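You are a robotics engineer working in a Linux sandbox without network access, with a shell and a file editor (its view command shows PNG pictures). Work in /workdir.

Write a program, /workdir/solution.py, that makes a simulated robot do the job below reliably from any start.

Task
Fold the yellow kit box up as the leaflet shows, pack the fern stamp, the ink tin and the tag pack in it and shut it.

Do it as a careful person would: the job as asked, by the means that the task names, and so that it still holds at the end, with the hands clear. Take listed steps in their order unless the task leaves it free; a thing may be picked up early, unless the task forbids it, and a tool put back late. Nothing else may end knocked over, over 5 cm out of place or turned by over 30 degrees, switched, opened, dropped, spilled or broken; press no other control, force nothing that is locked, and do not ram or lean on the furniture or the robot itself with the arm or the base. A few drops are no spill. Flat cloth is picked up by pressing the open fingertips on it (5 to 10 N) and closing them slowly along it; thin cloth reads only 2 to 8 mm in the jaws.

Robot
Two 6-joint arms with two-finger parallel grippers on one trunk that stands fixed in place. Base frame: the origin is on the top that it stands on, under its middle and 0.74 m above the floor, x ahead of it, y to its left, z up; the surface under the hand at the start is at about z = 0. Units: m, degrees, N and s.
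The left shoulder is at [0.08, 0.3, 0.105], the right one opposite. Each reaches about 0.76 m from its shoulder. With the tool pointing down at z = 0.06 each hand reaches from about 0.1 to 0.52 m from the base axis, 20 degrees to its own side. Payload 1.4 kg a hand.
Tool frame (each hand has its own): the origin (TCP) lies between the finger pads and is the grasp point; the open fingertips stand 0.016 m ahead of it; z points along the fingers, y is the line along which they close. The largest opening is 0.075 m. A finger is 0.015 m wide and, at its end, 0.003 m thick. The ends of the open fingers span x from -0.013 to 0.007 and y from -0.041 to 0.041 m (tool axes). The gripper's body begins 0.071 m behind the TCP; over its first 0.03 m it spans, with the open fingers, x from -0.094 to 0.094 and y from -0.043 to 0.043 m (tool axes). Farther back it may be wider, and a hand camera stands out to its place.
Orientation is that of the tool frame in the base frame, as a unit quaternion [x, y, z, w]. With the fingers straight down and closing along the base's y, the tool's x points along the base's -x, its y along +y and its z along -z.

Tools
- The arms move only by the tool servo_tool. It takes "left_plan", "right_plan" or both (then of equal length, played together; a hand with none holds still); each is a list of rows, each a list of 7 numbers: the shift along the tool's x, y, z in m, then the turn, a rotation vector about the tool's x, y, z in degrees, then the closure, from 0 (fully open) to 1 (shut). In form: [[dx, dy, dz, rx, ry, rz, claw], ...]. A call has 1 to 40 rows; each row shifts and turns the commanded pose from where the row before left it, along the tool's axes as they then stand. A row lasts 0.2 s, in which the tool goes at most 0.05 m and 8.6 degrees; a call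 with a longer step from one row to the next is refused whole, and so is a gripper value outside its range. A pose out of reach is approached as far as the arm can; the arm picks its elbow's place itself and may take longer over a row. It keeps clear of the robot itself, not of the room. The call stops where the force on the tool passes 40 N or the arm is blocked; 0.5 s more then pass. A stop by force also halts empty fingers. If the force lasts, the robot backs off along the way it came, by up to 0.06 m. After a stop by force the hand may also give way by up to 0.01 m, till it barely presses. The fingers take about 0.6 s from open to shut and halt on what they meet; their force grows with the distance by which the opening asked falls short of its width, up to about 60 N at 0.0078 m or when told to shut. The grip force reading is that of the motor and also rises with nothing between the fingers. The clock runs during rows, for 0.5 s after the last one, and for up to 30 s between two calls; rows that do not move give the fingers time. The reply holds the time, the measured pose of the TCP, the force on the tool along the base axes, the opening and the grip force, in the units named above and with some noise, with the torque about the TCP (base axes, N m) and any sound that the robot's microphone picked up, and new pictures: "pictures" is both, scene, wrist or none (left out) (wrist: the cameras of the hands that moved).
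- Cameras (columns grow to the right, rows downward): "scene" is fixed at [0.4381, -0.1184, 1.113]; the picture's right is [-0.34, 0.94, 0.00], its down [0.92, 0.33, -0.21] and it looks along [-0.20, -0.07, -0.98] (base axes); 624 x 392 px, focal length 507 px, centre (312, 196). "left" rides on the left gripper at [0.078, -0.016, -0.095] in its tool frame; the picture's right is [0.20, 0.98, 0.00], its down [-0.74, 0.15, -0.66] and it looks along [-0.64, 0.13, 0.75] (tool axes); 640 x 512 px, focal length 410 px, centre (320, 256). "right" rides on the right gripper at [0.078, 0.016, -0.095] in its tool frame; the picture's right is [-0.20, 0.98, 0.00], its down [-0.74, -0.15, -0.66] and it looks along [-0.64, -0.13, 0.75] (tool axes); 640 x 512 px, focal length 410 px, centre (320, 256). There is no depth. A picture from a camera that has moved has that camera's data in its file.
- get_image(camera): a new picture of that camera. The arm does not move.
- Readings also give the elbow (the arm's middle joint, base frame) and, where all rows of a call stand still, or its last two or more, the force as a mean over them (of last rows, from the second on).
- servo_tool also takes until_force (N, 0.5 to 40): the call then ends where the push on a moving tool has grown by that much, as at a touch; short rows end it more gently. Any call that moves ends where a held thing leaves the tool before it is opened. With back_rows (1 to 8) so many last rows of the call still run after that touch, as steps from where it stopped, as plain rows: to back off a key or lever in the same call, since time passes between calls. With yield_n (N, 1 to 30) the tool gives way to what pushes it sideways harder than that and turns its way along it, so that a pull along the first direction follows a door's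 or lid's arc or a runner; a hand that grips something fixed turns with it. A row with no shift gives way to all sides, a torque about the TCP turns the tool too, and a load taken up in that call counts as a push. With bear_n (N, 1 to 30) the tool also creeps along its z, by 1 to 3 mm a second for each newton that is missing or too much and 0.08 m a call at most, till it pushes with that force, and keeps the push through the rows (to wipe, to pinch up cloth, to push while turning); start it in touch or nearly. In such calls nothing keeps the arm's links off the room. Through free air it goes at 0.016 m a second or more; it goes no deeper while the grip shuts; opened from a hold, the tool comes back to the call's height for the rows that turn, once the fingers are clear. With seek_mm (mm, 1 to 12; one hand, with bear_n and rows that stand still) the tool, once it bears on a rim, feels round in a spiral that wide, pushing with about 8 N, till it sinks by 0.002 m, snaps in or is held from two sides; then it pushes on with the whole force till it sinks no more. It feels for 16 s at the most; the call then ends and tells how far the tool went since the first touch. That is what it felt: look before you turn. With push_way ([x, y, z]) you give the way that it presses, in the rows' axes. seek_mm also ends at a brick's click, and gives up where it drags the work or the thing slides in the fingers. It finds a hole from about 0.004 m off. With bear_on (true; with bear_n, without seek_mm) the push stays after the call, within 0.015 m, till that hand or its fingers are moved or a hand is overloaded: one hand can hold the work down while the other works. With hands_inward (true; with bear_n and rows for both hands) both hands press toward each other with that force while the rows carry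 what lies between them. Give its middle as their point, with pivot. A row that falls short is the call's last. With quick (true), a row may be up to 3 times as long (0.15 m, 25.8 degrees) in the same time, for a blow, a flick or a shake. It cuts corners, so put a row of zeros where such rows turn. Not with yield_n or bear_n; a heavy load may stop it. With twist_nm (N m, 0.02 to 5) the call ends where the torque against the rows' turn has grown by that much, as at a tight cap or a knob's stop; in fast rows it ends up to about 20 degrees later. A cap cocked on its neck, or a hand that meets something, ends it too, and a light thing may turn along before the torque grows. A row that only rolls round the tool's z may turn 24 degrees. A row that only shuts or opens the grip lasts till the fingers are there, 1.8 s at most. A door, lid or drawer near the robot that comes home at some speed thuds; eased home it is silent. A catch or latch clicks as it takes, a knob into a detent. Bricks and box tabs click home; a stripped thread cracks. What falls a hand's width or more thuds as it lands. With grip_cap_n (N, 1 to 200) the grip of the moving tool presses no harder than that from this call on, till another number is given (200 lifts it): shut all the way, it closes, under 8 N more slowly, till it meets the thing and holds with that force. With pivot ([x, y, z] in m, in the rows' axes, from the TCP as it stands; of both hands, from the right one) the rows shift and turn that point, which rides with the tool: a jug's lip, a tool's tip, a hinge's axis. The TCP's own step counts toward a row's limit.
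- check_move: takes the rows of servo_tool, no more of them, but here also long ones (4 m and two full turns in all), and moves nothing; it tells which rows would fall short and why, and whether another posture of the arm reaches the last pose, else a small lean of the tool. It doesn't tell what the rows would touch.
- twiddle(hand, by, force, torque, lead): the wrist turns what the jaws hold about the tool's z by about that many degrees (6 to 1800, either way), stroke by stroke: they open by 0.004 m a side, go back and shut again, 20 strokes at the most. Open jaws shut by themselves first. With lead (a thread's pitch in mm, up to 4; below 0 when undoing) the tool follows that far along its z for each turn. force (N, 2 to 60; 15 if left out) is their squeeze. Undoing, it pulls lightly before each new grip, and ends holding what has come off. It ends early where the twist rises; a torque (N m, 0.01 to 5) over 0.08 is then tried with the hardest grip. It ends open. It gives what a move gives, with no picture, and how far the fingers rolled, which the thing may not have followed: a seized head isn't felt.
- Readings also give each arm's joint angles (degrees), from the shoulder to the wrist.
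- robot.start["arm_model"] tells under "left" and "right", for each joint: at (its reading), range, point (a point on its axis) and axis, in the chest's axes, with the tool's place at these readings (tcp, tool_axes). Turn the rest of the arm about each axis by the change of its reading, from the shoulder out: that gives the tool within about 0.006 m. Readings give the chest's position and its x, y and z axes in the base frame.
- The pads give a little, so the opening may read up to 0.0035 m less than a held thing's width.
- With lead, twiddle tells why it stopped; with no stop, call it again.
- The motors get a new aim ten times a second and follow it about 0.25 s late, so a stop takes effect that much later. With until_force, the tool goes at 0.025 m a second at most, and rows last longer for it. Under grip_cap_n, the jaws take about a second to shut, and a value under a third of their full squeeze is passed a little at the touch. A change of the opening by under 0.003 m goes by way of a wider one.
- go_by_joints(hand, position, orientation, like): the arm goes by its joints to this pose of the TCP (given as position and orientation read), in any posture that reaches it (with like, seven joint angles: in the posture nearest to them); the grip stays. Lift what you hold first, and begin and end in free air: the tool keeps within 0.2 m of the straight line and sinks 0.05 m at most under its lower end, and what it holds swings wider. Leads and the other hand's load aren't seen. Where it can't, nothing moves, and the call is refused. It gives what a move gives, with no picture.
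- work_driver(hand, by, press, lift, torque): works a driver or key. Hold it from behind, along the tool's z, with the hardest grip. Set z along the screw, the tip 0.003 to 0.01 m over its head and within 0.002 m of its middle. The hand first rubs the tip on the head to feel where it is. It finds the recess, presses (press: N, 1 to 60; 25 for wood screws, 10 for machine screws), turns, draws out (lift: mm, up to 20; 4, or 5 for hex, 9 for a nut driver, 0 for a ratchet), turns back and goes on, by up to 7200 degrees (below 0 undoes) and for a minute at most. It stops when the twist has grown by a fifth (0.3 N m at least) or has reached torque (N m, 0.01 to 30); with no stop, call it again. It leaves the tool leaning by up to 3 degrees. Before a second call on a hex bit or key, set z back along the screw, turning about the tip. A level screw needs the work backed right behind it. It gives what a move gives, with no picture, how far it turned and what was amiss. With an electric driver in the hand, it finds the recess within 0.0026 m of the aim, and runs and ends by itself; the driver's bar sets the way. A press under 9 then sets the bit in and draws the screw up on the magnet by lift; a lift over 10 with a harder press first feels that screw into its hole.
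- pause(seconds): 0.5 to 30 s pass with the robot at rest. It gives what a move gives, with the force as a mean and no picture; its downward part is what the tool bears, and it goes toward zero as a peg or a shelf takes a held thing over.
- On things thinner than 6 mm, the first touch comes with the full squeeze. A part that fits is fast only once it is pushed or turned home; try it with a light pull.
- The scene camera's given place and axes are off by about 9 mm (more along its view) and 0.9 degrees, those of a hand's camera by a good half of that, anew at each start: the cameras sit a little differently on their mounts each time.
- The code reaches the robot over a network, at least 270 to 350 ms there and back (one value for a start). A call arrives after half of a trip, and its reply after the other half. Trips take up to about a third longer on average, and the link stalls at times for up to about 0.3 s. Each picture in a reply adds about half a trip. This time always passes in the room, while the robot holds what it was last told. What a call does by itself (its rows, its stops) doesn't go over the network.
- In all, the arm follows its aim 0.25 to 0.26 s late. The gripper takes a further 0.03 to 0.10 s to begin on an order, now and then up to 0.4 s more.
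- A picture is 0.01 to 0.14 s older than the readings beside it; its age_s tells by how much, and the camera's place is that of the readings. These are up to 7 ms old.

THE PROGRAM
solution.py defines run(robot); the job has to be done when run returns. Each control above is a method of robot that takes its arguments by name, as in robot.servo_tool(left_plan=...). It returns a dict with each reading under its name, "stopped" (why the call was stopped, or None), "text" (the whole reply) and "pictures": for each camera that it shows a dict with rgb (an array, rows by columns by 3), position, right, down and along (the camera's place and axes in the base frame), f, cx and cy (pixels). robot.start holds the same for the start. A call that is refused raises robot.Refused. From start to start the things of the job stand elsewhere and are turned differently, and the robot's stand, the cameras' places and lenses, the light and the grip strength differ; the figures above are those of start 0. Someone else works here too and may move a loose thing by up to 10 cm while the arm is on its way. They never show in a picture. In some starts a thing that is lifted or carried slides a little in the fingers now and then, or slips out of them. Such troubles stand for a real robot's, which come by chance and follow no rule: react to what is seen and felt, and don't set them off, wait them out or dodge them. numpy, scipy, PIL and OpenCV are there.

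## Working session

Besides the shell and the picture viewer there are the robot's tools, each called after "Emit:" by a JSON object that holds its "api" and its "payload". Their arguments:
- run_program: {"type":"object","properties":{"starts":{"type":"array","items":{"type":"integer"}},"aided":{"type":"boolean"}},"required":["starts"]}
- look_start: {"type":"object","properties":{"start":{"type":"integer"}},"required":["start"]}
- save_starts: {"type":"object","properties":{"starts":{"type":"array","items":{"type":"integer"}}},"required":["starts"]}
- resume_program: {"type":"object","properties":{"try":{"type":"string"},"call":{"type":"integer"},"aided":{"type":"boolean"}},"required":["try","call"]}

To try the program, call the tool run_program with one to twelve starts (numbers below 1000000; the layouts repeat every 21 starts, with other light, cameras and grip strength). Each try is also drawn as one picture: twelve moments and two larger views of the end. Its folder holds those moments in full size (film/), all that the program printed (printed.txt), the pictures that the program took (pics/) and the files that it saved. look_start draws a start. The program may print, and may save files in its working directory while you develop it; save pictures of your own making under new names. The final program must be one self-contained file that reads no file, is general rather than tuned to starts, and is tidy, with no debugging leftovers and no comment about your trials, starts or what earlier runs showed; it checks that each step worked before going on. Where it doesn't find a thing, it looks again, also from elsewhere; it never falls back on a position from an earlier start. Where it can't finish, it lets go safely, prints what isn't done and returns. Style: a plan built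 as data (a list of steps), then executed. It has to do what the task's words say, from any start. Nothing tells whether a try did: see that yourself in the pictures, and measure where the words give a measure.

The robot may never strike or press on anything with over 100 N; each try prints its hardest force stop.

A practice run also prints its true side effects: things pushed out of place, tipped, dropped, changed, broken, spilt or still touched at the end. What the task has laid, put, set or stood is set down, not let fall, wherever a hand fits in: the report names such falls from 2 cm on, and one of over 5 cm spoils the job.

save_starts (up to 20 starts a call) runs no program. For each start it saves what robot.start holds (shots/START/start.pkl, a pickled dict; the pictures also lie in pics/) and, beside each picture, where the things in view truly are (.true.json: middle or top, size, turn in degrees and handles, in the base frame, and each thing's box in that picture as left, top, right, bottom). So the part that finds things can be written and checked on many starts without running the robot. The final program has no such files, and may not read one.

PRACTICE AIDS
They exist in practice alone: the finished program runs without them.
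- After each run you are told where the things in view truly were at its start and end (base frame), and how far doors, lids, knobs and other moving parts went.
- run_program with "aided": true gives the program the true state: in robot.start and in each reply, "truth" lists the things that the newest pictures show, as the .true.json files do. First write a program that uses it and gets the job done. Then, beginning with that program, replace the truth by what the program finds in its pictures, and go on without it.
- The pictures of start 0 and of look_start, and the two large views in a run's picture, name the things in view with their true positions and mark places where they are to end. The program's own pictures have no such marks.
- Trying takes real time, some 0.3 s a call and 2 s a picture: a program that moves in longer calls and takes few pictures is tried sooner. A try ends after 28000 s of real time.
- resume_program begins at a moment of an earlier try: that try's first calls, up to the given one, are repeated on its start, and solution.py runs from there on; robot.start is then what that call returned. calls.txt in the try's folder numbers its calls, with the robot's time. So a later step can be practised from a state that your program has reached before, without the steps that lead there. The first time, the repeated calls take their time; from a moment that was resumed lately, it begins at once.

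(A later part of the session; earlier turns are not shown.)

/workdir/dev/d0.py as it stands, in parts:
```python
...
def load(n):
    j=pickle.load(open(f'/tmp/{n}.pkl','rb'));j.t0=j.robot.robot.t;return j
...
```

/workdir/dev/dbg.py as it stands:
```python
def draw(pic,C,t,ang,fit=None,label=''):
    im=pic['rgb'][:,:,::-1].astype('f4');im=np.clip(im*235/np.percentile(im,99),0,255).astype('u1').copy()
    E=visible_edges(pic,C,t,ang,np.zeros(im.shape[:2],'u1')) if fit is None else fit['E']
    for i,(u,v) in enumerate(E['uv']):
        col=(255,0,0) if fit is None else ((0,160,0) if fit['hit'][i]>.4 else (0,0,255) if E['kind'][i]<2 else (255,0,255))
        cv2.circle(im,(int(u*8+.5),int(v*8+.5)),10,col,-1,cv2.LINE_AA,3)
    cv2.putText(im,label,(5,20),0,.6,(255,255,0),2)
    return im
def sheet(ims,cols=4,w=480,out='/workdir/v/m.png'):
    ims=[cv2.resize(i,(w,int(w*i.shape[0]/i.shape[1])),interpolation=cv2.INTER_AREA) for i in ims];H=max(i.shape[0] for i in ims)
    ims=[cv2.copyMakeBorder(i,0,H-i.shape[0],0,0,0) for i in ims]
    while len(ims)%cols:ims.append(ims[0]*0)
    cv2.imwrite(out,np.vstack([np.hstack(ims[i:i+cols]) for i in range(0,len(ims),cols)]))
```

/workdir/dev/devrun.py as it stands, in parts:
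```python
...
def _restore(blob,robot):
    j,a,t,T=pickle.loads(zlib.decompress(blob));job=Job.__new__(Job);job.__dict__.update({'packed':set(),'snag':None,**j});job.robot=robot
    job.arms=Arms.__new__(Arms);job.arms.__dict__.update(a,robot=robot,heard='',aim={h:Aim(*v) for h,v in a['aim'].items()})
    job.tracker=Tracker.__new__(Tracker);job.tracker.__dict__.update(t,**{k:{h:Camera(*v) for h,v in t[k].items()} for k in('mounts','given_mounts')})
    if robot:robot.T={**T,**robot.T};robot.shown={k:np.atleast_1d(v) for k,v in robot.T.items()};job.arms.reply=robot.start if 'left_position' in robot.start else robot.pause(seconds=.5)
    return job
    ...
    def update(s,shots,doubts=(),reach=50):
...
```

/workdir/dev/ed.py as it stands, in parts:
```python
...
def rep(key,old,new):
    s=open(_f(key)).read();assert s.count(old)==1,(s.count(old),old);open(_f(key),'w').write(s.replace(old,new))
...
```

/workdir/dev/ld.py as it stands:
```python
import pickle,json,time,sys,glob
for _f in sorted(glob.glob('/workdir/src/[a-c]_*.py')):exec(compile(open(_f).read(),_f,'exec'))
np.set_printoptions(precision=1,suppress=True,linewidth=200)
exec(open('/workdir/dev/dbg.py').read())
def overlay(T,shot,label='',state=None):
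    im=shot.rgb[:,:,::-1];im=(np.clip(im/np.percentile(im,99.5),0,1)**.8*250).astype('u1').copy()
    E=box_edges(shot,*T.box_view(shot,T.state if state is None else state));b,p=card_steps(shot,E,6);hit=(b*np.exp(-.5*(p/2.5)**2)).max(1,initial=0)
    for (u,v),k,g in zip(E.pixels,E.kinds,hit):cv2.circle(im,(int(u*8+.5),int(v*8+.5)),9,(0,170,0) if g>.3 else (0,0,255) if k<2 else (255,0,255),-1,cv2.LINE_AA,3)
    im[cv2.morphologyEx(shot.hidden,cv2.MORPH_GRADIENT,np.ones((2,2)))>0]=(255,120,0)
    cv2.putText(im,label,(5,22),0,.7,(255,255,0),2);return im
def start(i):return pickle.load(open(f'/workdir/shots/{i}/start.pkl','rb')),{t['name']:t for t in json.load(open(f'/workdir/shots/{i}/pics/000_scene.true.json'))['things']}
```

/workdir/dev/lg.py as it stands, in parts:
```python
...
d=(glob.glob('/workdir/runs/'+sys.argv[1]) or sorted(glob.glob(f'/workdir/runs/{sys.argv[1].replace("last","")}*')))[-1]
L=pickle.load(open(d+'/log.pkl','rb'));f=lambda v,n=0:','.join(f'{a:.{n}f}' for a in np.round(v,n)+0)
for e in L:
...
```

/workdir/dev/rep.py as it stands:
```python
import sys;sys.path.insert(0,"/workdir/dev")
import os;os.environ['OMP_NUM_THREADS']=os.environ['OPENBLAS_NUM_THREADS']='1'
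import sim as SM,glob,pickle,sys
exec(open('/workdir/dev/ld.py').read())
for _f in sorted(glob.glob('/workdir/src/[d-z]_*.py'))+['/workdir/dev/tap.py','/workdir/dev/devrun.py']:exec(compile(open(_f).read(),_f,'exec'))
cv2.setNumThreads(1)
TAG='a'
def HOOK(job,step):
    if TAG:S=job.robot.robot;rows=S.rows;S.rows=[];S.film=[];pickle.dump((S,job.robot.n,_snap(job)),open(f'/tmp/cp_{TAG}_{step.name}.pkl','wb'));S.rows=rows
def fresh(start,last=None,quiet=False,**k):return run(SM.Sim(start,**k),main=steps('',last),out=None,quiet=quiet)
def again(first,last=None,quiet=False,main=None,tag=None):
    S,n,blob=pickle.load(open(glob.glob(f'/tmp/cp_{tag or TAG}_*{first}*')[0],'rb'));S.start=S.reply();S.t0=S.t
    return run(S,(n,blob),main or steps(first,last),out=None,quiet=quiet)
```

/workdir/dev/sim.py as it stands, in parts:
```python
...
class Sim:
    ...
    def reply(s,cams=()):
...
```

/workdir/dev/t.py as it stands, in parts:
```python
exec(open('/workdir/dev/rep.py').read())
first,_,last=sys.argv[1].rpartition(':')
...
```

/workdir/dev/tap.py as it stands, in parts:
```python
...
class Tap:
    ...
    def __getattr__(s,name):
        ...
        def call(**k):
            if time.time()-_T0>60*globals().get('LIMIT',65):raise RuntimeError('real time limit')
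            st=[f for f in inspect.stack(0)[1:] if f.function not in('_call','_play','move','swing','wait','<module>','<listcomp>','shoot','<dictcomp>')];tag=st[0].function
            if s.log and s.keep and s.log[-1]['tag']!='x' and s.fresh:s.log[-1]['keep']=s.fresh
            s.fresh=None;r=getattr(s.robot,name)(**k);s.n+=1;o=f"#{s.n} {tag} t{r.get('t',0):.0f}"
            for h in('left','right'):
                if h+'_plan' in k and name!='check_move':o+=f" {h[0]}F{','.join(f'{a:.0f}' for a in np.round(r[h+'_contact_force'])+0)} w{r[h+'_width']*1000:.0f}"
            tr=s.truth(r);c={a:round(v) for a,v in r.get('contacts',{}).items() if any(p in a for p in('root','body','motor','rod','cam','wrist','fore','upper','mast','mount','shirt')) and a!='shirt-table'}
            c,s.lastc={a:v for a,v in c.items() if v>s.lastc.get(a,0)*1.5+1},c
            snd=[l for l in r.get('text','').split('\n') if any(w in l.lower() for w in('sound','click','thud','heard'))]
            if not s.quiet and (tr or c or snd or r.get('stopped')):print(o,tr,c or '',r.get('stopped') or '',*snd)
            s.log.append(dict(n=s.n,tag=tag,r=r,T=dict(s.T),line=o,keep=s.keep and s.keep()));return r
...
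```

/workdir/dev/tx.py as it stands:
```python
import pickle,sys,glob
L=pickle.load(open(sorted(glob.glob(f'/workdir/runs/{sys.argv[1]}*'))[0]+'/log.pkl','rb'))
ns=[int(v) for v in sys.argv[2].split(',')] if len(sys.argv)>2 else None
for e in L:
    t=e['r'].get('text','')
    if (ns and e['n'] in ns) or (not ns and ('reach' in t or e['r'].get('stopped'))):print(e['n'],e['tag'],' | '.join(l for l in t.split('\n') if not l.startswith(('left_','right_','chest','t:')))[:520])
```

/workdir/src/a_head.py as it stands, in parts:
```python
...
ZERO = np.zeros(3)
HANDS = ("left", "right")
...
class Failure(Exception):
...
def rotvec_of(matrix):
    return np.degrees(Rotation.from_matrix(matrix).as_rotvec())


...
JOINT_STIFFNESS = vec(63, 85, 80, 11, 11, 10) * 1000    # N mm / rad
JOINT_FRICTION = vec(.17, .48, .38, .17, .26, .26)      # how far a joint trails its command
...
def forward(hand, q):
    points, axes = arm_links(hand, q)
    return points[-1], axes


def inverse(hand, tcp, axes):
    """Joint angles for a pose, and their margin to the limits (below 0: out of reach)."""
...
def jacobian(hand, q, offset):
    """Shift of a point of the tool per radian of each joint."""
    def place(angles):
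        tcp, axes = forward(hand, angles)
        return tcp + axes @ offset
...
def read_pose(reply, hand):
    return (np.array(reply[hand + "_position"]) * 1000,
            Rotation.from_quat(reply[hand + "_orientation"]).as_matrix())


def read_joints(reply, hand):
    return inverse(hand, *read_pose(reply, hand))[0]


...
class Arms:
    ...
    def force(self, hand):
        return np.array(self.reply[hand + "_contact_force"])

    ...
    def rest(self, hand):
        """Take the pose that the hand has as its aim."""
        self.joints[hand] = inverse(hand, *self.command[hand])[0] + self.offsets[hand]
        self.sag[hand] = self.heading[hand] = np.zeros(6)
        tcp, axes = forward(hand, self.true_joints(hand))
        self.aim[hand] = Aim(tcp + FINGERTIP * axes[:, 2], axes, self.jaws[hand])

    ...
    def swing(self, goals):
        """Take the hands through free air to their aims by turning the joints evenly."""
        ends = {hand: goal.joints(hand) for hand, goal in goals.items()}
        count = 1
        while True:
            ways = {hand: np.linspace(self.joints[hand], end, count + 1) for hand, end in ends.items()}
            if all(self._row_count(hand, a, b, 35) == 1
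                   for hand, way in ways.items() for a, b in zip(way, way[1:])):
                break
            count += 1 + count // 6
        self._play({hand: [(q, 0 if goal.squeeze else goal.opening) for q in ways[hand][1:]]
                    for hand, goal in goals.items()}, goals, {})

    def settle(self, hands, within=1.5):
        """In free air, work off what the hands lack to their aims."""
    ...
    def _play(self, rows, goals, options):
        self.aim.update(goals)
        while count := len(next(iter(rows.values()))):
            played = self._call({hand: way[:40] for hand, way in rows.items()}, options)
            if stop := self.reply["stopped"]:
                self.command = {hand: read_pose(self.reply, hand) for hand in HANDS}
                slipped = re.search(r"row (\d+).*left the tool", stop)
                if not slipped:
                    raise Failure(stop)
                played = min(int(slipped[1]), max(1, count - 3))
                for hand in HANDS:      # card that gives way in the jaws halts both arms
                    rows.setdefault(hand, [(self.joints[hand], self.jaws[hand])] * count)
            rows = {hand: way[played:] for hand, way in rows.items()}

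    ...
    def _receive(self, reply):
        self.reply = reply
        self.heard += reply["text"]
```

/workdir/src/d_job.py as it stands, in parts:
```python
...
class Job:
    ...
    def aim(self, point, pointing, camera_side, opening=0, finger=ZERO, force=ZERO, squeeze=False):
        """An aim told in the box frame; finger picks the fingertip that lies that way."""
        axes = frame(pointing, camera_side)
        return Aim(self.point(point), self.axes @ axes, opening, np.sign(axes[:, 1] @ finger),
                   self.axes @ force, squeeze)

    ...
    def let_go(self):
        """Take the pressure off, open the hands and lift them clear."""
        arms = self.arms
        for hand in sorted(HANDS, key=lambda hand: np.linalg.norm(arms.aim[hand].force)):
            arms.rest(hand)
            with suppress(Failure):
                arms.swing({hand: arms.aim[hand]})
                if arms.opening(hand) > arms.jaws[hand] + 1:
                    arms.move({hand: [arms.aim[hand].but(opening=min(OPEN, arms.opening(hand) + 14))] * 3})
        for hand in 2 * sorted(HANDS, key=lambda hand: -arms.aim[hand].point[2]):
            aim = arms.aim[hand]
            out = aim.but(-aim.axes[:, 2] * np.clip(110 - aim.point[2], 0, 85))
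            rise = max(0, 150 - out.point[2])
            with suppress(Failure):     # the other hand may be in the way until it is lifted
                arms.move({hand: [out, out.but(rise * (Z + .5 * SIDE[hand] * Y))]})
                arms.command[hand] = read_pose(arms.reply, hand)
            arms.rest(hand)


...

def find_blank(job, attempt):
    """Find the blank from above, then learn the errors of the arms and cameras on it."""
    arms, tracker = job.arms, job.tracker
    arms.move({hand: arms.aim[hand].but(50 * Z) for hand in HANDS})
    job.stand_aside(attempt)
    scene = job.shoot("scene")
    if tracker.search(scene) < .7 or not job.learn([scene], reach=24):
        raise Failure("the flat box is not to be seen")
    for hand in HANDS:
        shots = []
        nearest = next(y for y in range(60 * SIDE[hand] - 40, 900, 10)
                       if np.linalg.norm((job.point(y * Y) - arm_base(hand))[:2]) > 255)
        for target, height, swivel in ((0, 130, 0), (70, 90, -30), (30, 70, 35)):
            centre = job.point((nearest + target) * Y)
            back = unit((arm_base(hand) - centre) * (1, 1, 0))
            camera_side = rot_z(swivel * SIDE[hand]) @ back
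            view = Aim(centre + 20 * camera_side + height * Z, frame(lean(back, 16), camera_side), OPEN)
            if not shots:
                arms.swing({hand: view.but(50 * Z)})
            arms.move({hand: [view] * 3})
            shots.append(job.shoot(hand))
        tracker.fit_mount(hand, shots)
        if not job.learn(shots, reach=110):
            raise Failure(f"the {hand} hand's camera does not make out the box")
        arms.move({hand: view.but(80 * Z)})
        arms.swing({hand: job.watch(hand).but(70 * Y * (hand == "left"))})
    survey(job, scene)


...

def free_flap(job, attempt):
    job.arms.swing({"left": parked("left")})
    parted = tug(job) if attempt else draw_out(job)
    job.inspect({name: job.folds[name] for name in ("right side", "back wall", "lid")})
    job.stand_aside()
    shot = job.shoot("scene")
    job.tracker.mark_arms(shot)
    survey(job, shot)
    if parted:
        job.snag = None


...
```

```bash
cd /workdir; cat > dev/cm.py <<'E'
# cm.py RUN a b: tracked command against the measured pose
exec(open('/workdir/dev/rep.py').read().replace('import sim as SM,','import '))
L=pickle.load(open(sorted(glob.glob('/workdir/runs/'+sys.argv[1]+'*'))[0]+'/log.pkl','rb'));f=lambda v,n=0:','.join(f'{a:.{n}f}' for a in np.round(v,n)+0)
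for e in L:
    if int(sys.argv[2])<=e['n']<=int(sys.argv[3]) and 'left_position' in e['r']:
        A=_restore(e['keep'],None).arms;A.reply=e['r'];o=f"#{e['n']} {e['tag'][:8]}"
        for h in HANDS:
            o+=f" |{h[0]} d {f(A.command[h][0]-read_pose(e['r'],h)[0])} dq {f(inverse(h,*A.command[h])[0]-read_joints(e['r'],h),1)} F {f(A.force(h))}"
        print(o)
E
python3 dev/cm.py 075_start5 81 93; python3 dev/cm.py 075_start8 73 82; python3 dev/tx.py 075_start5 88,89
```

```text
#81 settle |l d -1,-1,0 dq 0.1,0.0,-0.1,0.3,-0.1,-0.2 F 1,0,0 |r d 1,3,3 dq 0.3,-0.2,-0.3,-0.2,0.1,0.5 F -1,0,-1
#82 take_wal |l d -1,-1,0 dq 0.1,0.0,-0.1,0.3,-0.1,-0.2 F 0,0,0 |r d -1,-1,-4 dq 0.0,0.4,0.3,-0.3,0.0,0.1 F 0,0,0
#83 tug |l d -1,-12,-17 dq 0.4,2.3,1.5,-3.4,-3.4,-0.1 F -1,0,14 |r d -1,-1,-4 dq 0.0,0.4,0.3,-0.3,0.0,0.1 F 0,0,1
#84 tug |l d -4,26,3 dq -1.7,0.4,-0.6,0.6,6.3,1.0 F 0,-7,0 |r d 4,-34,-12 dq -1.8,0.1,0.9,3.2,6.0,-2.1 F -3,6,0
#85 tug |l d -9,43,4 dq -2.2,0.4,-0.6,1.2,11.0,1.3 F 3,-13,-1 |r d 6,-68,-11 dq -4.0,-1.3,2.0,4.6,11.5,-3.6 F 0,14,0
#86 tug |l d -19,68,2 dq -3.6,0.4,-0.5,2.9,17.4,1.7 F 3,-20,-1 |r d 11,-100,-10 dq -6.0,-0.8,1.2,4.7,18.5,-4.3 F -4,21,0
#87 tug |l d -27,84,-1 dq -4.6,0.4,-0.3,4.4,21.3,2.2 F 4,-24,-2 |r d 13,-124,-7 dq -7.4,-0.6,0.8,2.7,24.2,-3.6 F -5,25,0
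#88 tug |l d -35,103,-6 dq -5.8,0.4,-0.2,6.2,25.9,2.8 F 4,-30,-1 |r d 19,-151,-6 dq -9.5,0.1,0.2,-0.3,28.6,-5.0 F -5,30,1
#89 tug |l d -30,90,-2 dq -5.4,0.4,-0.4,5.2,22.2,1.2 F 0,3,-1 |r d 39,-99,-133 dq -5.2,4.1,13.9,0.4,22.4,-11.1 F 0,-3,-1
#90 tug |l d -29,46,111 dq 5.4,-6.8,-18.9,22.6,23.5,5.5 F -2,3,-1 |r d 40,-100,-133 dq -5.4,4.1,13.9,0.3,22.4,-10.9 F 0,-3,0
#91 let_go |l d -2,4,1 dq 0.0,-0.1,-0.2,0.5,1.1,1.4 F 1,2,1 |r d 43,-102,-133 dq -5.7,3.9,14.2,-0.3,22.7,-10.9 F 0,-2,-1
#92 let_go |l d -35,99,-5 dq -5.5,0.3,-0.2,6.3,24.9,1.7 F 0,1,0 |r d 37,-25,-147 dq 1.1,7.6,1.0,26.0,21.5,-29.8 F 1,-1,-2
#93 let_go |l d -35,100,-5 dq -5.8,0.4,-0.1,6.3,24.7,1.5 F 0,0,1 |r d 41,-24,-158 dq 1.2,7.7,2.1,27.0,23.2,-30.0 F 2,0,-1
#73 tug |l d -33,61,-6 dq -2.6,-0.3,1.0,10.6,12.9,-0.1 F 4,-17,-2 |r d 10,-79,-8 dq -4.8,0.4,0.1,3.5,17.1,-2.6 F -4,17,0
#74 tug |l d -45,82,-12 dq -3.4,-0.2,1.1,14.7,17.1,0.8 F 4,-23,-3 |r d 15,-100,-8 dq -6.0,0.5,0.3,0.5,22.2,-2.6 F -6,22,1
#75 tug |l d -56,102,-22 dq -4.5,-0.1,1.6,18.6,20.2,1.5 F 5,-28,-3 |r d 24,-128,-3 dq -7.8,0.7,-0.4,-3.1,27.2,-3.0 F -5,30,2
#76 tug |l d -74,137,-43 dq -5.4,-0.4,2.2,26.1,27.4,2.7 F 0,-3,0 |r d 43,-188,0 dq -10.7,1.6,-2.0,-9.9,40.3,-5.0 F -1,3,0
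#77 tug |l d 14,-22,15 dq 0.0,0.0,-0.1,-5.8,-5.3,-0.6 F 0,0,1 |r d -12,25,20 dq 0.7,-0.7,-3.0,3.3,-7.9,0.8 F 0,-2,-1
#78 tug |l d 10,-13,54 dq 1.8,-10.0,-5.7,-1.9,-0.2,-1.6 F 0,0,-1 |r d -8,17,20 dq 0.0,-0.7,-3.1,3.3,-6.1,1.1 F -1,0,-1
#79 tug |l d 9,-12,52 dq 1.8,-10.0,-5.3,-2.1,-0.2,-1.6 F 0,0,0 |r d -7,17,20 dq 0.0,-0.7,-3.0,3.2,-6.1,1.1 F 0,0,0
#80 let_go |l d -3,1,-1 dq 0.8,-3.4,2.4,-2.0,0.5,0.5 F 1,0,1 |r d -7,17,20 dq 0.0,-0.7,-3.0,3.2,-6.1,1.1 F 0,0,-2
#81 let_go |l d 12,-14,1 dq -1.0,-1.6,-0.1,-3.9,-3.3,-4.1 F 1,0,0 |r d -10,17,13 dq 0.3,-1.0,-1.6,2.1,-5.8,1.7 F 0,0,1
#82 let_go |l d 12,-14,1 dq -1.0,-1.6,-0.1,-3.9,-3.3,-4.1 F 0,0,1 |r d -9,18,15 dq 0.3,-1.0,-2.1,2.6,-6.2,1.7 F 0,0,1
88 tug right joints allow a turn about the tool's z of: [190.0, -50.0]
89 tug right joints allow a turn about the tool's z of: [160.0, -80.0]
```

```bash
cd /workdir; cat > /tmp/k.py <<'E'
exec(open('/workdir/dev/rep.py').read().replace('import sim as SM,','import '))
def tau(h,r):
    q=read_joints(r,h);p,a=forward(h,q)
    Jw=np.column_stack([rotvec_of(forward(h,q+.01*d)[1]@a.T)/.01 for d in np.eye(6)])
    return -(jacobian(h,q,ZERO).T@np.array(r[h+'_contact_force'])+Jw.T@np.array(r[h+'_wrist_torque'])*1000)
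np.set_printoptions(precision=2,suppress=True,linewidth=150)
for run in ('075_start10','075_start0','075_start9'):
  L=pickle.load(open(f'/workdir/runs/{run}/log.pkl','rb'))
  for h in HANDS:
    T=[];D=[]
    for e in L:
        if 'left_position' in e['r'] and h+'_wrist_torque' in e['r']:
            A=_restore(e['keep'],None).arms
            T.append(tau(h,e['r']));D.append(inverse(h,*A.command[h])[0]-read_joints(e['r'],h))
    T=np.array(T);D=np.array(D);R=D-np.degrees(T/JOINT_STIFFNESS)
    print(run,h,len(T),'med',np.median(R,0),'p95',np.percentile(np.abs(R),95,0),'max',np.abs(R).max(0))
for run,ns in (('075_start5',(87,88,89)),('075_start8',(75,76,77))):
  for e in pickle.load(open(f'/workdir/runs/{run}/log.pkl','rb')):
    if e['n'] in ns:
        A=_restore(e['keep'],None).arms
        print(e['n'],[inverse(h,*A.command[h])[0]-read_joints(e['r'],h)-np.degrees(tau(h,e['r'])/JOINT_STIFFNESS) for h in HANDS])
E
python3 /tmp/k.py
```

```text
075_start10 left 449 med [-0.29  0.75 -0.28  0.15  0.21 -0.04] p95 [0.92 2.74 2.49 2.94 1.37 0.79] max [1.43 4.12 3.8  4.54 2.19 1.74]
075_start10 right 449 med [-0.16  0.41  0.09  0.19  0.22 -0.02] p95 [0.73 1.26 1.03 2.31 1.29 0.86] max [1.24 2.14 2.37 5.23 2.41 1.51]
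075_start0 left 483 med [-0.2   0.91 -0.58  1.74  0.56 -0.16] p95 [0.92 2.65 4.03 5.01 1.94 0.95] max [ 1.32  8.9   5.8  13.03  3.    1.49]
075_start0 right 483 med [ 0.    0.11 -0.08 -0.3   0.41  0.12] p95 [0.77 1.2  0.97 2.44 2.5  0.79] max [1.77 2.07 3.04 5.   3.82 1.4 ]
075_start9 left 504 med [ 0.06  0.41 -0.11  0.53  0.03  0.34] p95 [1.08 1.67 1.26 3.21 1.79 1.29] max [1.53 6.48 3.65 8.51 8.27 2.04]
075_start9 right 504 med [-0.    0.11 -0.08 -0.27  0.35  0.2 ] p95 [0.77 1.13 1.15 2.59 1.92 0.86] max [ 6.41  9.11  8.4  10.07 11.54  3.04]
87 [array([ 1.65,  0.77, -0.41,  1.73, -0.03, -0.1 ]), array([ 1.84, -0.64,  0.6 ,  1.97, -0.02,  0.39])]
88 [array([ 2.06,  0.67, -0.54,  2.89,  0.21, -0.24]), array([ 1.67, -0.09,  0.03, -0.24, -0.76, -0.49])]
89 [array([-6.05,  0.58, -0.13,  5.75, 24.25,  1.19]), array([ -6.17,   4.25,  14.18,   2.08,  24.53, -11.71])]
75 [array([ 1.08,  0.53, -0.09,  2.68, -0.72, -1.01]), array([ 1.31,  0.33, -0.35, -0.12, -1.34, -0.44])]
76 [array([-4.85, -0.32,  1.99, 24.71, 25.37,  2.56]), array([-9.43,  1.59, -1.87, -9.28, 38.03, -5.61])]
77 [array([ 0.07, -0.14, -0.28, -6.07, -5.46, -0.76]), array([ 0.11, -0.59, -2.76,  4.23, -6.44,  1.89])]
```

```bash
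cd /workdir; cat > /tmp/k2.py <<'E'
exec(open('/tmp/k.py').read().split('for run in')[0])
f=lambda v:','.join(f'{a:.1f}' for a in v)
for run in sys.argv[1:]:
  L=pickle.load(open(f'/workdir/runs/{run}/log.pkl','rb'));last={h:np.zeros(6) for h in HANDS};ev=''
  for e in L:
    t=e['r'].get('text','')
    if e['r'].get('stopped'):ev+=f" S{e['n']}:{e['tag']}:{e['r']['stopped'][-60:-38]}"
    elif 'out of reach' in t:ev+=f" R{e['n']}:{e['tag']}"
    if e['tag']=='stand_back':
        A=_restore(e['keep'],None).arms;d={h:inverse(h,*A.command[h])[0]-read_joints(e['r'],h) for h in HANDS}
        if ev or max(np.abs(d[h]-last[h]).max() for h in HANDS)>1.2:print(run[4:],e['n'],f(d['left']),'|',f(d['right']),ev[:150]);last=d
        ev=''
E
python3 /tmp/k2.py 075_start10 075_start0
```

```text
start10 121 0.1,0.5,-0.5,0.3,0.7,0.7 | -0.1,4.1,3.0,2.7,2.3,-0.7 
start10 123 -0.0,0.6,-0.6,0.4,0.5,0.6 | 0.7,0.7,-0.5,0.5,0.6,0.7 
start10 140 0.2,-0.8,0.7,-0.2,0.5,-0.3 | 0.1,4.6,3.7,2.5,1.8,0.7 
start10 142 0.2,-0.8,0.6,-0.2,0.5,-0.3 | 0.4,-0.5,0.2,0.3,0.3,0.5 
start10 160 -0.2,6.2,4.0,3.7,2.6,-0.8 | 0.3,0.2,-0.3,0.1,0.3,0.3 
start10 162 -0.1,-0.4,1.0,0.1,0.7,0.6 | 0.4,0.2,-0.3,0.1,0.5,0.4 
start10 179 -0.0,5.6,4.4,3.6,1.0,0.9 | 0.1,-0.8,0.6,-0.3,0.2,0.1 
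start10 181 -0.1,-0.4,0.6,0.1,0.5,0.8 | 0.0,-0.8,0.5,-0.3,0.2,0.1 
start10 217 0.2,6.2,3.5,1.0,7.5,-1.0 | -0.6,-0.7,-0.2,0.2,0.1,-0.1 
start10 219 0.3,-0.2,0.5,0.2,0.4,0.5 | -0.7,-0.6,-0.2,0.3,-0.0,-0.3 
start10 235 0.2,6.1,3.8,0.5,7.4,-0.8 | -0.2,-0.6,-0.3,0.3,0.0,0.5 
start10 237 0.5,-0.5,1.2,-0.2,0.7,0.7 | -0.3,-0.5,-0.2,0.3,-0.1,0.4 
start10 281 -0.1,0.8,-0.3,0.1,0.6,0.3 | -0.3,1.0,0.7,0.2,-0.8,1.2 
start10 294 0.0,1.7,-1.1,0.0,0.7,0.5 | 0.3,0.0,0.7,0.0,0.8,0.4 
start10 306 -0.6,0.1,0.5,-0.3,0.3,-0.3 | -0.5,0.5,-0.1,0.7,0.2,-1.1 
start10 348 -0.8,7.2,3.9,11.8,1.1,0.9 | -0.3,-0.0,0.5,0.4,0.2,0.2 
start10 350 -0.6,0.7,-0.4,-0.5,0.2,-0.3 | -0.3,-0.0,0.5,0.4,0.1,-0.1 
start10 398 -0.4,0.9,-1.9,0.7,0.7,-0.6 | -0.3,0.4,0.5,0.3,0.3,0.1 
start10 399 0.0,0.8,0.7,-0.7,0.7,-0.5 | -0.4,0.4,0.5,0.3,0.3,0.0 
start10 422 -0.5,0.7,-1.3,0.1,0.6,-0.5 | 0.1,0.2,0.1,0.6,0.3,0.3 
start10 423 0.1,0.6,0.8,-0.5,0.8,-0.2 | -0.0,0.2,0.2,0.6,0.2,0.2 
start10 448 -0.3,0.7,-1.3,0.4,0.9,-0.5 | -0.5,-0.3,1.1,0.2,0.2,0.0 
start10 449 -0.4,0.8,-0.0,0.4,0.4,-0.7 | -0.3,-0.2,0.8,0.3,0.3,0.1 
start10 485 -0.2,1.2,-0.2,-0.1,0.6,-0.6 | -0.4,-0.5,-0.4,0.6,1.2,-0.6 
start10 498 0.2,0.5,0.7,-0.5,0.5,0.6 | -0.1,-0.2,0.5,0.6,0.4,-0.6 
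start10 515 -0.8,0.6,-0.2,-0.4,-0.2,-0.7 | 0.4,0.7,-0.3,0.9,0.5,0.7 
start10 573 -1.1,0.6,-0.1,-0.6,-0.5,-0.9 | -1.1,-0.3,0.8,0.4,0.1,-0.9 
start0 113 -0.0,1.8,-3.1,2.6,1.3,0.2 | -0.0,4.7,3.3,1.6,2.9,-0.7  R110:fold_ear
start0 115 -0.1,1.9,-3.1,2.7,1.2,0.2 | -0.4,-0.3,0.3,0.5,-0.0,0.2 
start0 135 0.2,1.0,-2.2,2.6,1.3,-0.3 | -0.2,4.1,3.6,1.9,1.9,0.6 
start0 137 0.3,1.2,-2.5,2.5,1.4,-0.3 | 0.2,-0.1,-0.1,0.3,0.2,0.6 
start0 168 -0.6,6.6,3.1,5.1,3.3,-1.5 | 0.3,0.1,-0.3,0.0,0.3,0.6 
start0 170 -0.3,1.2,-2.5,2.8,1.3,-0.1 | 0.3,0.2,-0.3,0.1,0.4,0.7 
start0 188 -0.4,6.5,2.7,5.9,1.8,0.1 | 0.6,-0.5,0.4,-0.4,0.3,0.7 
start0 190 -0.0,1.5,-2.7,2.5,1.6,0.3 | 0.5,-0.4,0.2,-0.4,0.3,0.8 
start0 229 -0.2,6.1,1.6,4.3,7.6,-2.0 | -0.0,-0.1,-0.5,0.1,0.5,0.7 
start0 231 0.4,1.7,-3.0,2.6,1.4,0.2 | -0.1,-0.0,-0.5,0.2,0.2,0.6 
start0 247 -0.3,6.6,2.2,3.0,8.4,-2.0 | -0.1,0.1,-0.7,0.4,-0.3,0.5 
start0 249 0.5,1.4,-2.7,2.7,1.7,0.5 | 0.0,0.2,-0.6,0.4,-0.2,0.7 
start0 334 -0.7,6.1,3.3,13.5,0.6,0.6 | -0.5,0.1,0.3,-0.0,-0.1,-0.2 
start0 336 0.0,1.7,-3.7,2.5,1.3,-0.0 | -0.2,0.3,0.0,-0.1,-0.1,-0.2 
start0 417 0.5,0.2,0.2,0.4,0.2,0.2 | 1.8,-1.3,1.6,-0.7,1.2,1.2 
start0 524 -0.1,0.6,0.2,0.3,0.3,-0.6 | -0.0,-1.2,0.1,-0.2,0.6,-0.0 
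start0 537 0.5,0.1,0.8,0.2,0.8,0.8 | 0.6,-0.3,0.7,-0.1,0.8,0.5 
start0 577 0.2,0.3,-0.5,0.8,0.0,0.4 | 1.4,-0.8,1.0,-0.0,1.4,1.2 
start0 614 -0.2,0.2,1.1,-0.7,0.2,-0.4 | -0.6,0.2,0.6,-0.2,-0.4,-0.7  S607:hold_down: after the stop); the 
```

```bash
cd /workdir; cat dev/ed.py; python3 - <<'E'
import sys;sys.path.insert(0,'/workdir/dev')
from ed import *
rep('a_','''                    for hand, goal in goals.items()}, goals, {})
''','''                    for hand, goal in goals.items()}, goals, {})
        self._check_command(goals, 2.3)
''')
rep('a_','''        self.heard += reply["text"]
''','''        self.heard += reply["text"]

    def _check_command(self, hands, within):
        """The robot gives up a command that it cannot follow; an unloaded hand shows what took its place."""
        for hand in hands:
            q = read_joints(self.reply, hand)
            if np.linalg.norm(self.force(hand)) < 4 and np.abs(inverse(hand, *self.command[hand])[0] - q).max() > within:
                self.command[hand] = forward(hand, q + JOINT_FRICTION * self.heading[hand])
                self.sag[hand] = np.zeros(6)
''')
rep('a_','''        self.aim.update(goals)
        while''','''        self.aim.update(goals)
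        self._check_command(rows, 7)
        while''')
rep('a_','''        """Take the pose that the hand has as its aim."""
''','''        """Take the pose that the hand has as its aim."""
        self._check_command([hand], 4)
''')
rep('d_','''                arms.command[hand] = read_pose(arms.reply, hand)
''','')
E
grep -n "MOST_GIVE" src/*.py; sed -n '/^def hold_down/,/^def fold_side/p' src/e_fold.py; ls dev | tr '\n' ' '; cat dev/show.py | head -30
```

```text
# helpers for editing the sources
import re,glob
def _f(key):return glob.glob(f'/workdir/src/{key}_*.py')[0]
def rep(key,old,new):
    s=open(_f(key)).read();assert s.count(old)==1,(s.count(old),old);open(_f(key),'w').write(s.replace(old,new))
def fn(key,name,new):
    "replace a top-level def"
    s=open(_f(key)).read();m=re.search(rf'^def {name}\(.*?(?=^\S|\Z)',s[s.index(f'\ndef {name}(')+1:].replace(f'def {name}(',f'def {name}(',1),re.S|re.M);old=m.group(0)
    tail=old[len(old.rstrip('\n')):];open(_f(key),'w').write(s.replace(old,new.strip('\n')+tail if new.strip() else ''))
src/a_head.py:93:MOST_GIVE = 112                                         # an arm this far behind its command is not yet blocked
src/e_fold.py:105:    job.arms.move({hand: [above(4), above(-2), above(0, press * min(1, MOST_GIVE / give))]})
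def hold_down(job, hand, spot, pointing, camera_side, opening, press=16):
    """Pin the base to the table; gives the way by which the hand is to leave."""
    def above(height, force=0):
        point = vec(*spot, CARD + min(height, 20)) - pointing * max(0, height - 20)
        return job.aim(point, pointing, camera_side, opening, force=-force * Z)

    job.arms.swing({hand: above(90)})
    job.glance(hand)
    job.arms.move({hand: above(12)})
    job.arms.settle([hand], 2.5)
    give = np.linalg.norm(forward(hand, above(0, press).joints(hand))[0] - above(0).tcp)
    job.arms.move({hand: [above(4), above(-2), above(0, press * min(1, MOST_GIVE / give))]})
    return {hand: [above(0), above(20), above(90)]}


def hold_from_afar(job, hand):
    """Pin the base with a hand that leans toward its shoulder, clear of the other arm."""
    spot = vec(-34, 48, 0)
    home = job.axes.T @ (arm_base(hand) - job.point(spot)) * (1, 1, 0)
    slant = np.interp(np.linalg.norm(home), (300, 460), (15, 43))
    return hold_down(job, hand, spot[:2], lean(home - 200 * X * (slant < 25), slant), rot_z(-20) @ home, 0, 22)


def hold_from_side(job, hand, y=0):
    out = SIGN[hand] * X
    return hold_down(job, hand, (26 * SIGN[hand], y), lean(out, 27), .2 * out - Y, 0, 22)


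def fold_side(job, attempt, side, hold):
NOTES.md b.py c1.py c2.py c3.py cal.pkl cal.py cl.py cm.py d0.py dbg.py devrun.py dry.py e1.py e10.py e11.py e12.py e13.py e14.py e15.py e16.py e17.py e2.py e3.py e4.py e5.py e6.py e7.py e9.py ed.py film.py kin.py ld.py lg.py lib0.py lib1.py mock.py model.py mont.py refit.py rep.py ru.py show.py sim.py t.py t2.py t3.py t4.py t5.py tap.py tr.py tx.py vision.py x1.py # show.py RUN cam n1,n2.. [x0,y0,x1,y1] [cols] [w]
import sys,pickle,glob,cv2,numpy as np
exec(open('/workdir/dev/dbg.py').read())
d=(glob.glob('/workdir/runs/'+sys.argv[1]) or sorted(glob.glob(f'/workdir/runs/{sys.argv[1].replace("last","")}*')))[-1]
L=pickle.load(open(d+'/log.pkl','rb'));a=sys.argv
ns=None if a[3]=='all' else [int(v) for v in a[3].split(',')];ims=[]
for e in L:
    for c in a[2].split(','):
        p=(e['r'].get('pictures') or {}).get(c)
        if p and (ns is None or e['n'] in ns):
            im=p['rgb'][:,:,::-1].astype('f4');im=(np.clip(im/np.percentile(im,99.5),0,1)**.7*250).astype('u1')
            if len(a)>4 and a[4]!='-':x0,y0,x1,y1=map(int,a[4].split(','));im=cv2.resize(im[y0:y1,x0:x1],None,fx=640/(x1-x0),fy=640/(x1-x0),interpolation=cv2.INTER_CUBIC)
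            im=im.copy();cv2.putText(im,f"{e['n']} {e['tag']} {c}",(5,25),0,.8,(255,255,0),2);ims.append(im)
sheet(ims,int(a[5]) if len(a)>5 else 3,int(a[6]) if len(a)>6 else 420)Traceback (most recent call last):
  File "<stdin>", line 3, in <module>
  File "/workdir/dev/ed.py", line 5, in rep
    s=open(_f(key)).read();assert s.count(old)==1,(s.count(old),old);open(_f(key),'w').write(s.replace(old,new))
           ~~^^^^^
  File "/workdir/dev/ed.py", line 3, in _f
    def _f(key):return glob.glob(f'/workdir/src/{key}_*.py')[0]
                       ~~~~~~~~~~~~~~~~~~~~~~~~~~~~~~~~~~~~~^^^
IndexError: list index out of range
```

```bash
cd /workdir; python3 - <<'E'
import sys;sys.path.insert(0,'/workdir/dev')
from ed import *
rep('a','''                    for hand, goal in goals.items()}, goals, {})
''','''                    for hand, goal in goals.items()}, goals, {})
        self._check_command(goals, 2.8)
''')
rep('a','''        self.heard += reply["text"]
''','''        self.heard += reply["text"]

    def _check_command(self, hands, within):
        """The robot gives up a command that it cannot follow; an unloaded hand shows what took its place."""
        for hand in hands:
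            q = read_joints(self.reply, hand)
            if np.linalg.norm(self.force(hand)) < 4 and np.abs(inverse(hand, *self.command[hand])[0] - q).max() > within:
                self.command[hand] = forward(hand, q + JOINT_FRICTION * self.heading[hand])
                self.sag[hand] = np.zeros(6)
''')
rep('a','''        self.aim.update(goals)
        while''','''        self.aim.update(goals)
        self._check_command(rows, 7)
        while''')
rep('a','''        """Take the pose that the hand has as its aim."""
''','''        """Take the pose that the hand has as its aim."""
        self._check_command([hand], 4)
''')
rep('d','''                arms.command[hand] = read_pose(arms.reply, hand)
''','')
E
grep -n "swing(" src/*.py | grep -v "def swing" | cut -c1-140; grep -c . runs/075_start1/out.txt; sed -n 4,40p runs/075_start1/out.txt | cut -c1-130
```

```text
src/d_job.py:75:        self.arms.swing({hand: self.watch(hand) for hand in hands})
src/d_job.py:83:        self.arms.swing(aims)
src/d_job.py:124:                arms.swing({hand: arms.aim[hand]})
src/d_job.py:202:                arms.swing({hand: view.but(50 * Z)})
src/d_job.py:209:        arms.swing({hand: job.watch(hand).but(70 * Y * (hand == "left"))})
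src/d_job.py:254:    arms.swing({hand: astride(110, 44)})
src/d_job.py:315:    arms.swing({"left": pinch.but(150 * Z)})
src/d_job.py:339:    job.arms.swing({"left": parked("left")})
src/d_job.py:362:    job.arms.swing({"left": parked("left")})
src/e_fold.py:48:        arms.swing({hand: self.at(0, 10, below=-70)})
src/e_fold.py:100:    job.arms.swing({hand: above(90)})
src/e_fold.py:125:    job.arms.swing({side: hinge.at(0, 15, below=-75)})
src/e_fold.py:149:    arms.swing({side: on_arc(start, 150)})
src/e_fold.py:214:    arms.swing({hand: at_front(job, -150, 140, 10)})
src/e_fold.py:235:    arms.swing({hand: on_top(100)})
src/e_fold.py:255:    arms.swing({hand: at_front(job, -125, 140, 12)})
src/f_lid.py:21:    job.arms.swing({side: hinge.at(0, 15, below=-75)})
src/f_lid.py:50:    arms.swing({hand: at(lid_folds(job), 50).but(70 * Z)})
src/f_lid.py:96:    arms.swing(beside(lid_folds(job), 0, 60, 0))
src/f_lid.py:122:    arms.swing({hand: on_top(*start, wide, 75)})
src/g_goods.py:82:            job.arms.swing({"right": Aim(vec(x, y, 150), frame(-Z, rot_z(heading)[:, 0]), OPEN)})
src/g_goods.py:110:            arms.swing({"right": aim.but(250 * unit(out) - out)})
src/g_goods.py:111:    arms.swing({"right": goal})
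src/g_goods.py:138:        arms.swing({hand: aim.but(lift)})
src/g_goods.py:163:    job.arms.swing({"right": job.aim((good.place[0] + 38, 0, 125), -Z, X, OPEN)})
src/g_goods.py:184:    arms.swing({"left": parked("left")})
50
   @19 see3 0.81 11.5,-2.5,0.3
== @21 fold the right side up [1m]
   @24 see1 0.87 9.8,-4.2,0.7
   @28 see1 0.85 8.2,-2.5,0.8
#30 rub_up t58 rF10,-1,0 w0  RS=2  
#32 rub_up t65 rF7,-1,0 w0  box=241,-122,2,-1,0 RS=33  
#34 lift_edge t70 rF0,0,-1 w0  RS=14  
   @35 see1 0.83 9.3,-3.0,0.1 RS~14
#37 rub_up t77 rF7,-1,0 w0  RS=45  
#39 lift_edge t82 rF-1,0,-1 w0  RS=23  
   @40 see1 0.82 9.3,-3.2,0.1 RS~23
#42 fold t88 rF5,0,0 w0  RS=42  
#43 fold t90 rF6,0,1 w0  RS=45  
#44 fold t92 rF4,0,0 w0  RS=47  
#45 fold t93 rF6,1,1 w0  RS=49  
#46 fold t94 rF7,0,3 w0  RS=47  
fold the right side up: the panel does not go over
#47 let_go t96 rF1,0,-1 w0  RS=24  
   @57 see3 0.85 11.7,-2.8,0.2
   @60 see1 0.91 9.7,-5.0,0.3
#64 hold_down t123 lF-1,1,22 w0  box=241,-124,1,-1,0  
   @66 see1 0.83 10.3,-0.5,0.6
#70 fold t132 rF5,0,1 w0  RS=40  
#71 fold t134 rF5,0,-1 w0  RS=53  
#73 fold t136 rF6,0,1 w0  RS=51  
#74 fold t138 rF7,0,2 w0  RS=50  
fold the right side up: the panel does not go over
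#75 let_go t139 rF-1,0,-1 w0  RS=26  
   @85 see3 0.84 11.9,-2.9,0.4
   @88 see1 0.91 10.1,-5.6,0.4
   @93 see1 0.83 10.8,-0.4,0.6
#96 fold t173 rF2,-1,-1 w0  RS=46  
#97 fold t175 rF2,0,-2 w0  RS=60  
#98 fold t177 rF6,-2,2 w0  RS=87  
#101 fold t188 rF0,-1,0 w0  RS=49  
   @108 see3 0.81 12.7,-2.4,0.3 RS~61(49) RFE~-7(0) RBE~-7(0)
   @111 see1 0.85 9.9,-7.7,0.2 RS~58(49) RFE~-6(0) RBE~-6(0)
```

```bash
cd /workdir; python3 - <<'E'
import pickle,cv2,numpy as np
exec(open('/workdir/dev/dbg.py').read())
ims=[]
for s in (1,5,8,9,12):
    L=pickle.load(open(f'runs/075_start{s}/log.pkl','rb'));k=0
    for e in L:
        p=(e['r'].get('pictures') or {}).get('scene')
        if p and e['tag'] in('find_blank','free_flap') and k<2:
            k+=1;c=np.array({5:(.3,.27,0),9:(.28,.14,0)}.get(s,(.24,.18,0)))-p['position'];u=int(p['cx']+p['f']*(c@p['right'])/(c@p['along']));v=int(p['cy']+p['f']*(c@p['down'])/(c@p['along']))
            im=p['rgb'][max(0,v-65):v+65,u-65:u+65,::-1].astype('f4');im=(np.clip(im/np.percentile(im,99.5),0,1)*250).astype('u1');im=cv2.resize(im,(390,390),interpolation=cv2.INTER_CUBIC);cv2.putText(im,f"{s} {e['tag']}",(5,20),0,.6,(255,0,0),2);ims.append(im)
sheet(ims,5,300)
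E
```

```text
(no output)
```

View /workdir/v/m.png

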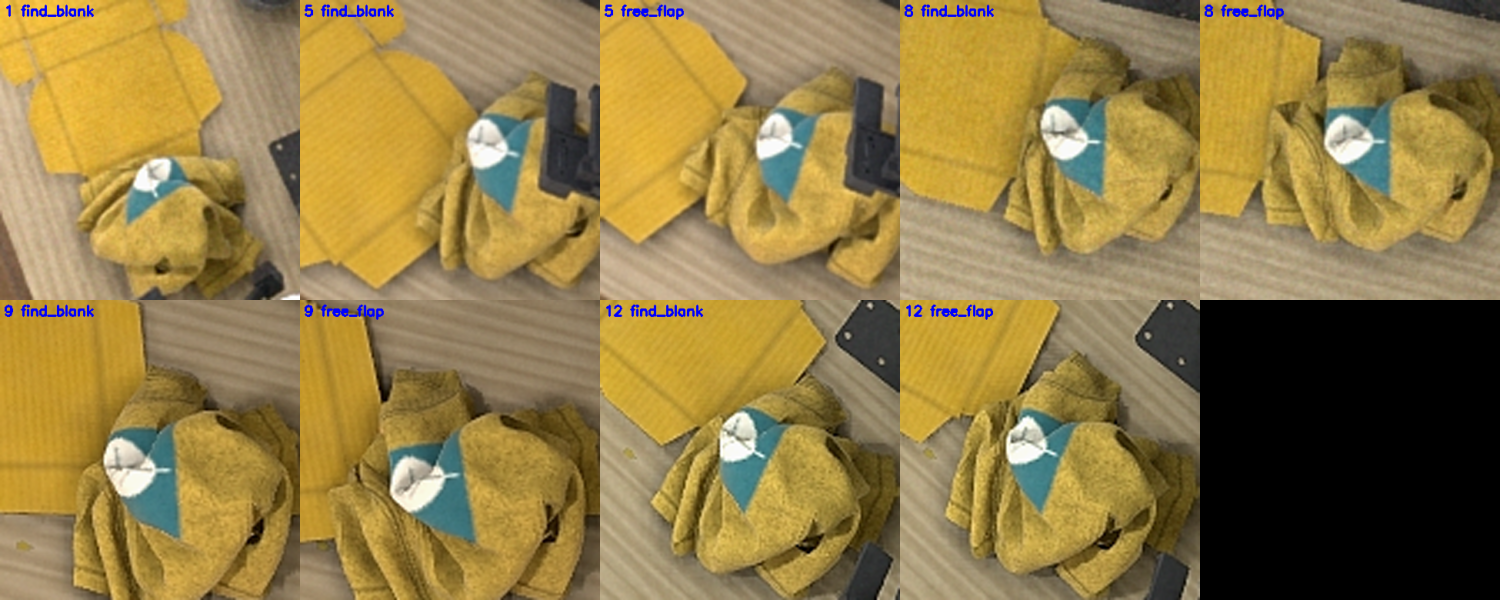

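```bash
cd /workdir; cat dev/dry.py; cat /tmp/r.py; grep -n "^CARD\|^FLAP\|^SIDE_X\|^LID\|^WING" src/b_model.py; cat dev/b.py
```

```text
# kinematic dry run: dry(pose,folds,fn)
exec(open('/workdir/dev/cl.py').read())
def dry(pose,folds,action,label=''):
    job=Job(S);A=job.arms;T=job.tracker;T.expect_pose(1,vec(*pose));T.expect_folds(folds);W={};job.room_to_left=400
    job.glance=lambda *a,**k:None;A.settle=lambda *a,**k:None;A.wait=lambda s:None;A.actual=lambda h:A.aim[h].point;A.opening=lambda h:3
    def insp(expected=None,doubts=(),**k):job.stand_back();T.expect_folds(expected or {})
    job.inspect=insp
    def play(rows,goals,options):
        tag=[f.function for f in inspect.stack(0)[1:] if f.function not in('move','swing')][0];A.aim.update(goals)
        def note(k,v,lim,txt=''):
            if v<min(lim,W.get((tag,k),(999,))[0]):W[tag,k]=(round(v),txt)
        for h,g in goals.items():note('lean'+h[0],-np.linalg.norm(rotvec_of(forward(h,g.but(force=ZERO).joints(h))[1].T@g.axes)),-2)
        n=max(map(len,rows.values()))
        for i in sorted({*range(n-1,-1,-max(2,n//6))}):
            for h in HANDS:
                if h in rows:A.joints[h]=rows[h][i][0];A.jaws[h]=rows[h][i][1]
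                q=A.aim[h].but(force=ZERO).joints(h) if np.linalg.norm(A.aim[h].force)>4 else A.joints[h]
                S.d.qpos[S.qa[h]]=np.radians(q-SM.Q0);S.d.qpos[S.fa[h]]=A.jaws[h]/2000
                p,R=forward(h,q);c=p+R@(98,-16*SIDE[h],-105)
                if c[2]<220:note('cam'+h[0],np.linalg.norm((c-arm_base(h))[:2]),112)
            mujoco.mj_kinematics(S.m,S.d);d=dist(G['l'],G['r']);note('arms',d[0],42,d[1]+'-'+d[2]);d=dist(G['l']+G['r'],G['m']);note('mast',d[0],42,d[1])
    for h in HANDS:A.aim[h]=job.watch(h);A.joints[h]=A.aim[h].joints(h)
    A._play=play
    try:action(job)
    except Failure as e:print('FAIL',e)
    print(label,pose,'; '.join(f'{a} {b} {v[0]} {v[1]}' for (a,b),v in W.items()))
exec(open('/workdir/dev/dry.py').read())
for s in list(range(21))+[22,26,29,30,33]:
    st=pickle.load(open(f'/workdir/shots/{s}/start.pkl','rb'))
    class R:start=st
    job=Job(R);sh=Shot('scene',st['pictures']['scene'],st);job.tracker.search(sh);job.learn([sh],reach=24);survey(job,sh)
    if job.snag is None:continue
    p0=job.tracker.pose
    def go(j):
        j.obstacles=job.obstacles;j.snag=job.snag;j.arms.force=lambda h:ZERO;j.shoot=lambda n:sh;j.arms.swing({'left':parked('left')});draw_out(j);print(j.tracker.pose.round(),end=' ');j.snag=job.snag;tug(j)
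    dry(p0.round(),{'right side':88},go,f'{s} n {len(job.snag)} heap {np.median(job.snag,0)}')
F={'right side':90,'left side':90,'left wing':55,'right wing':55,'flap':92}
for y in(-50,-105):
    dry((275,y,-90),F,lambda j:raise_back_wall(j,0));dry((275,y,-90),{**F,'back wall':42,'lid':3},lambda j:tuck_wings(j,0))
4:CARD = 2.8
5:SIDE_X, SIDE_DEPTH = 86.8, 47.9
9:WING_X, WING_DEPTH = 81.7, 40
# b.py [-r RUN CALL] [first [last]] | [-x exp.py]
import sys,pickle,glob
a=sys.argv[1:];src=''.join(open(f).read() for f in sorted(glob.glob('/workdir/src/*.py')))
if a[:1]!=['final']:
    src+=''.join(open('/workdir/dev/'+f).read() for f in('tap.py','devrun.py'))
    if a[:1]==['-r']:
        e=[e for e in pickle.load(open(sorted(glob.glob(f'/workdir/runs/{a[1]}*'))[0]+'/log.pkl','rb')) if e['n']==int(a[2])][0];src+=f"RESUME=({e['n']},{e['keep']!r})\n";a=a[3:]
    src+=open('/workdir/dev/'+a[1]).read() if a[:1]==['-x'] else f"MAIN=steps(*{a!r})\n"
open('/workdir/solution.py','w').write(src);compile(src,'s','exec')
```

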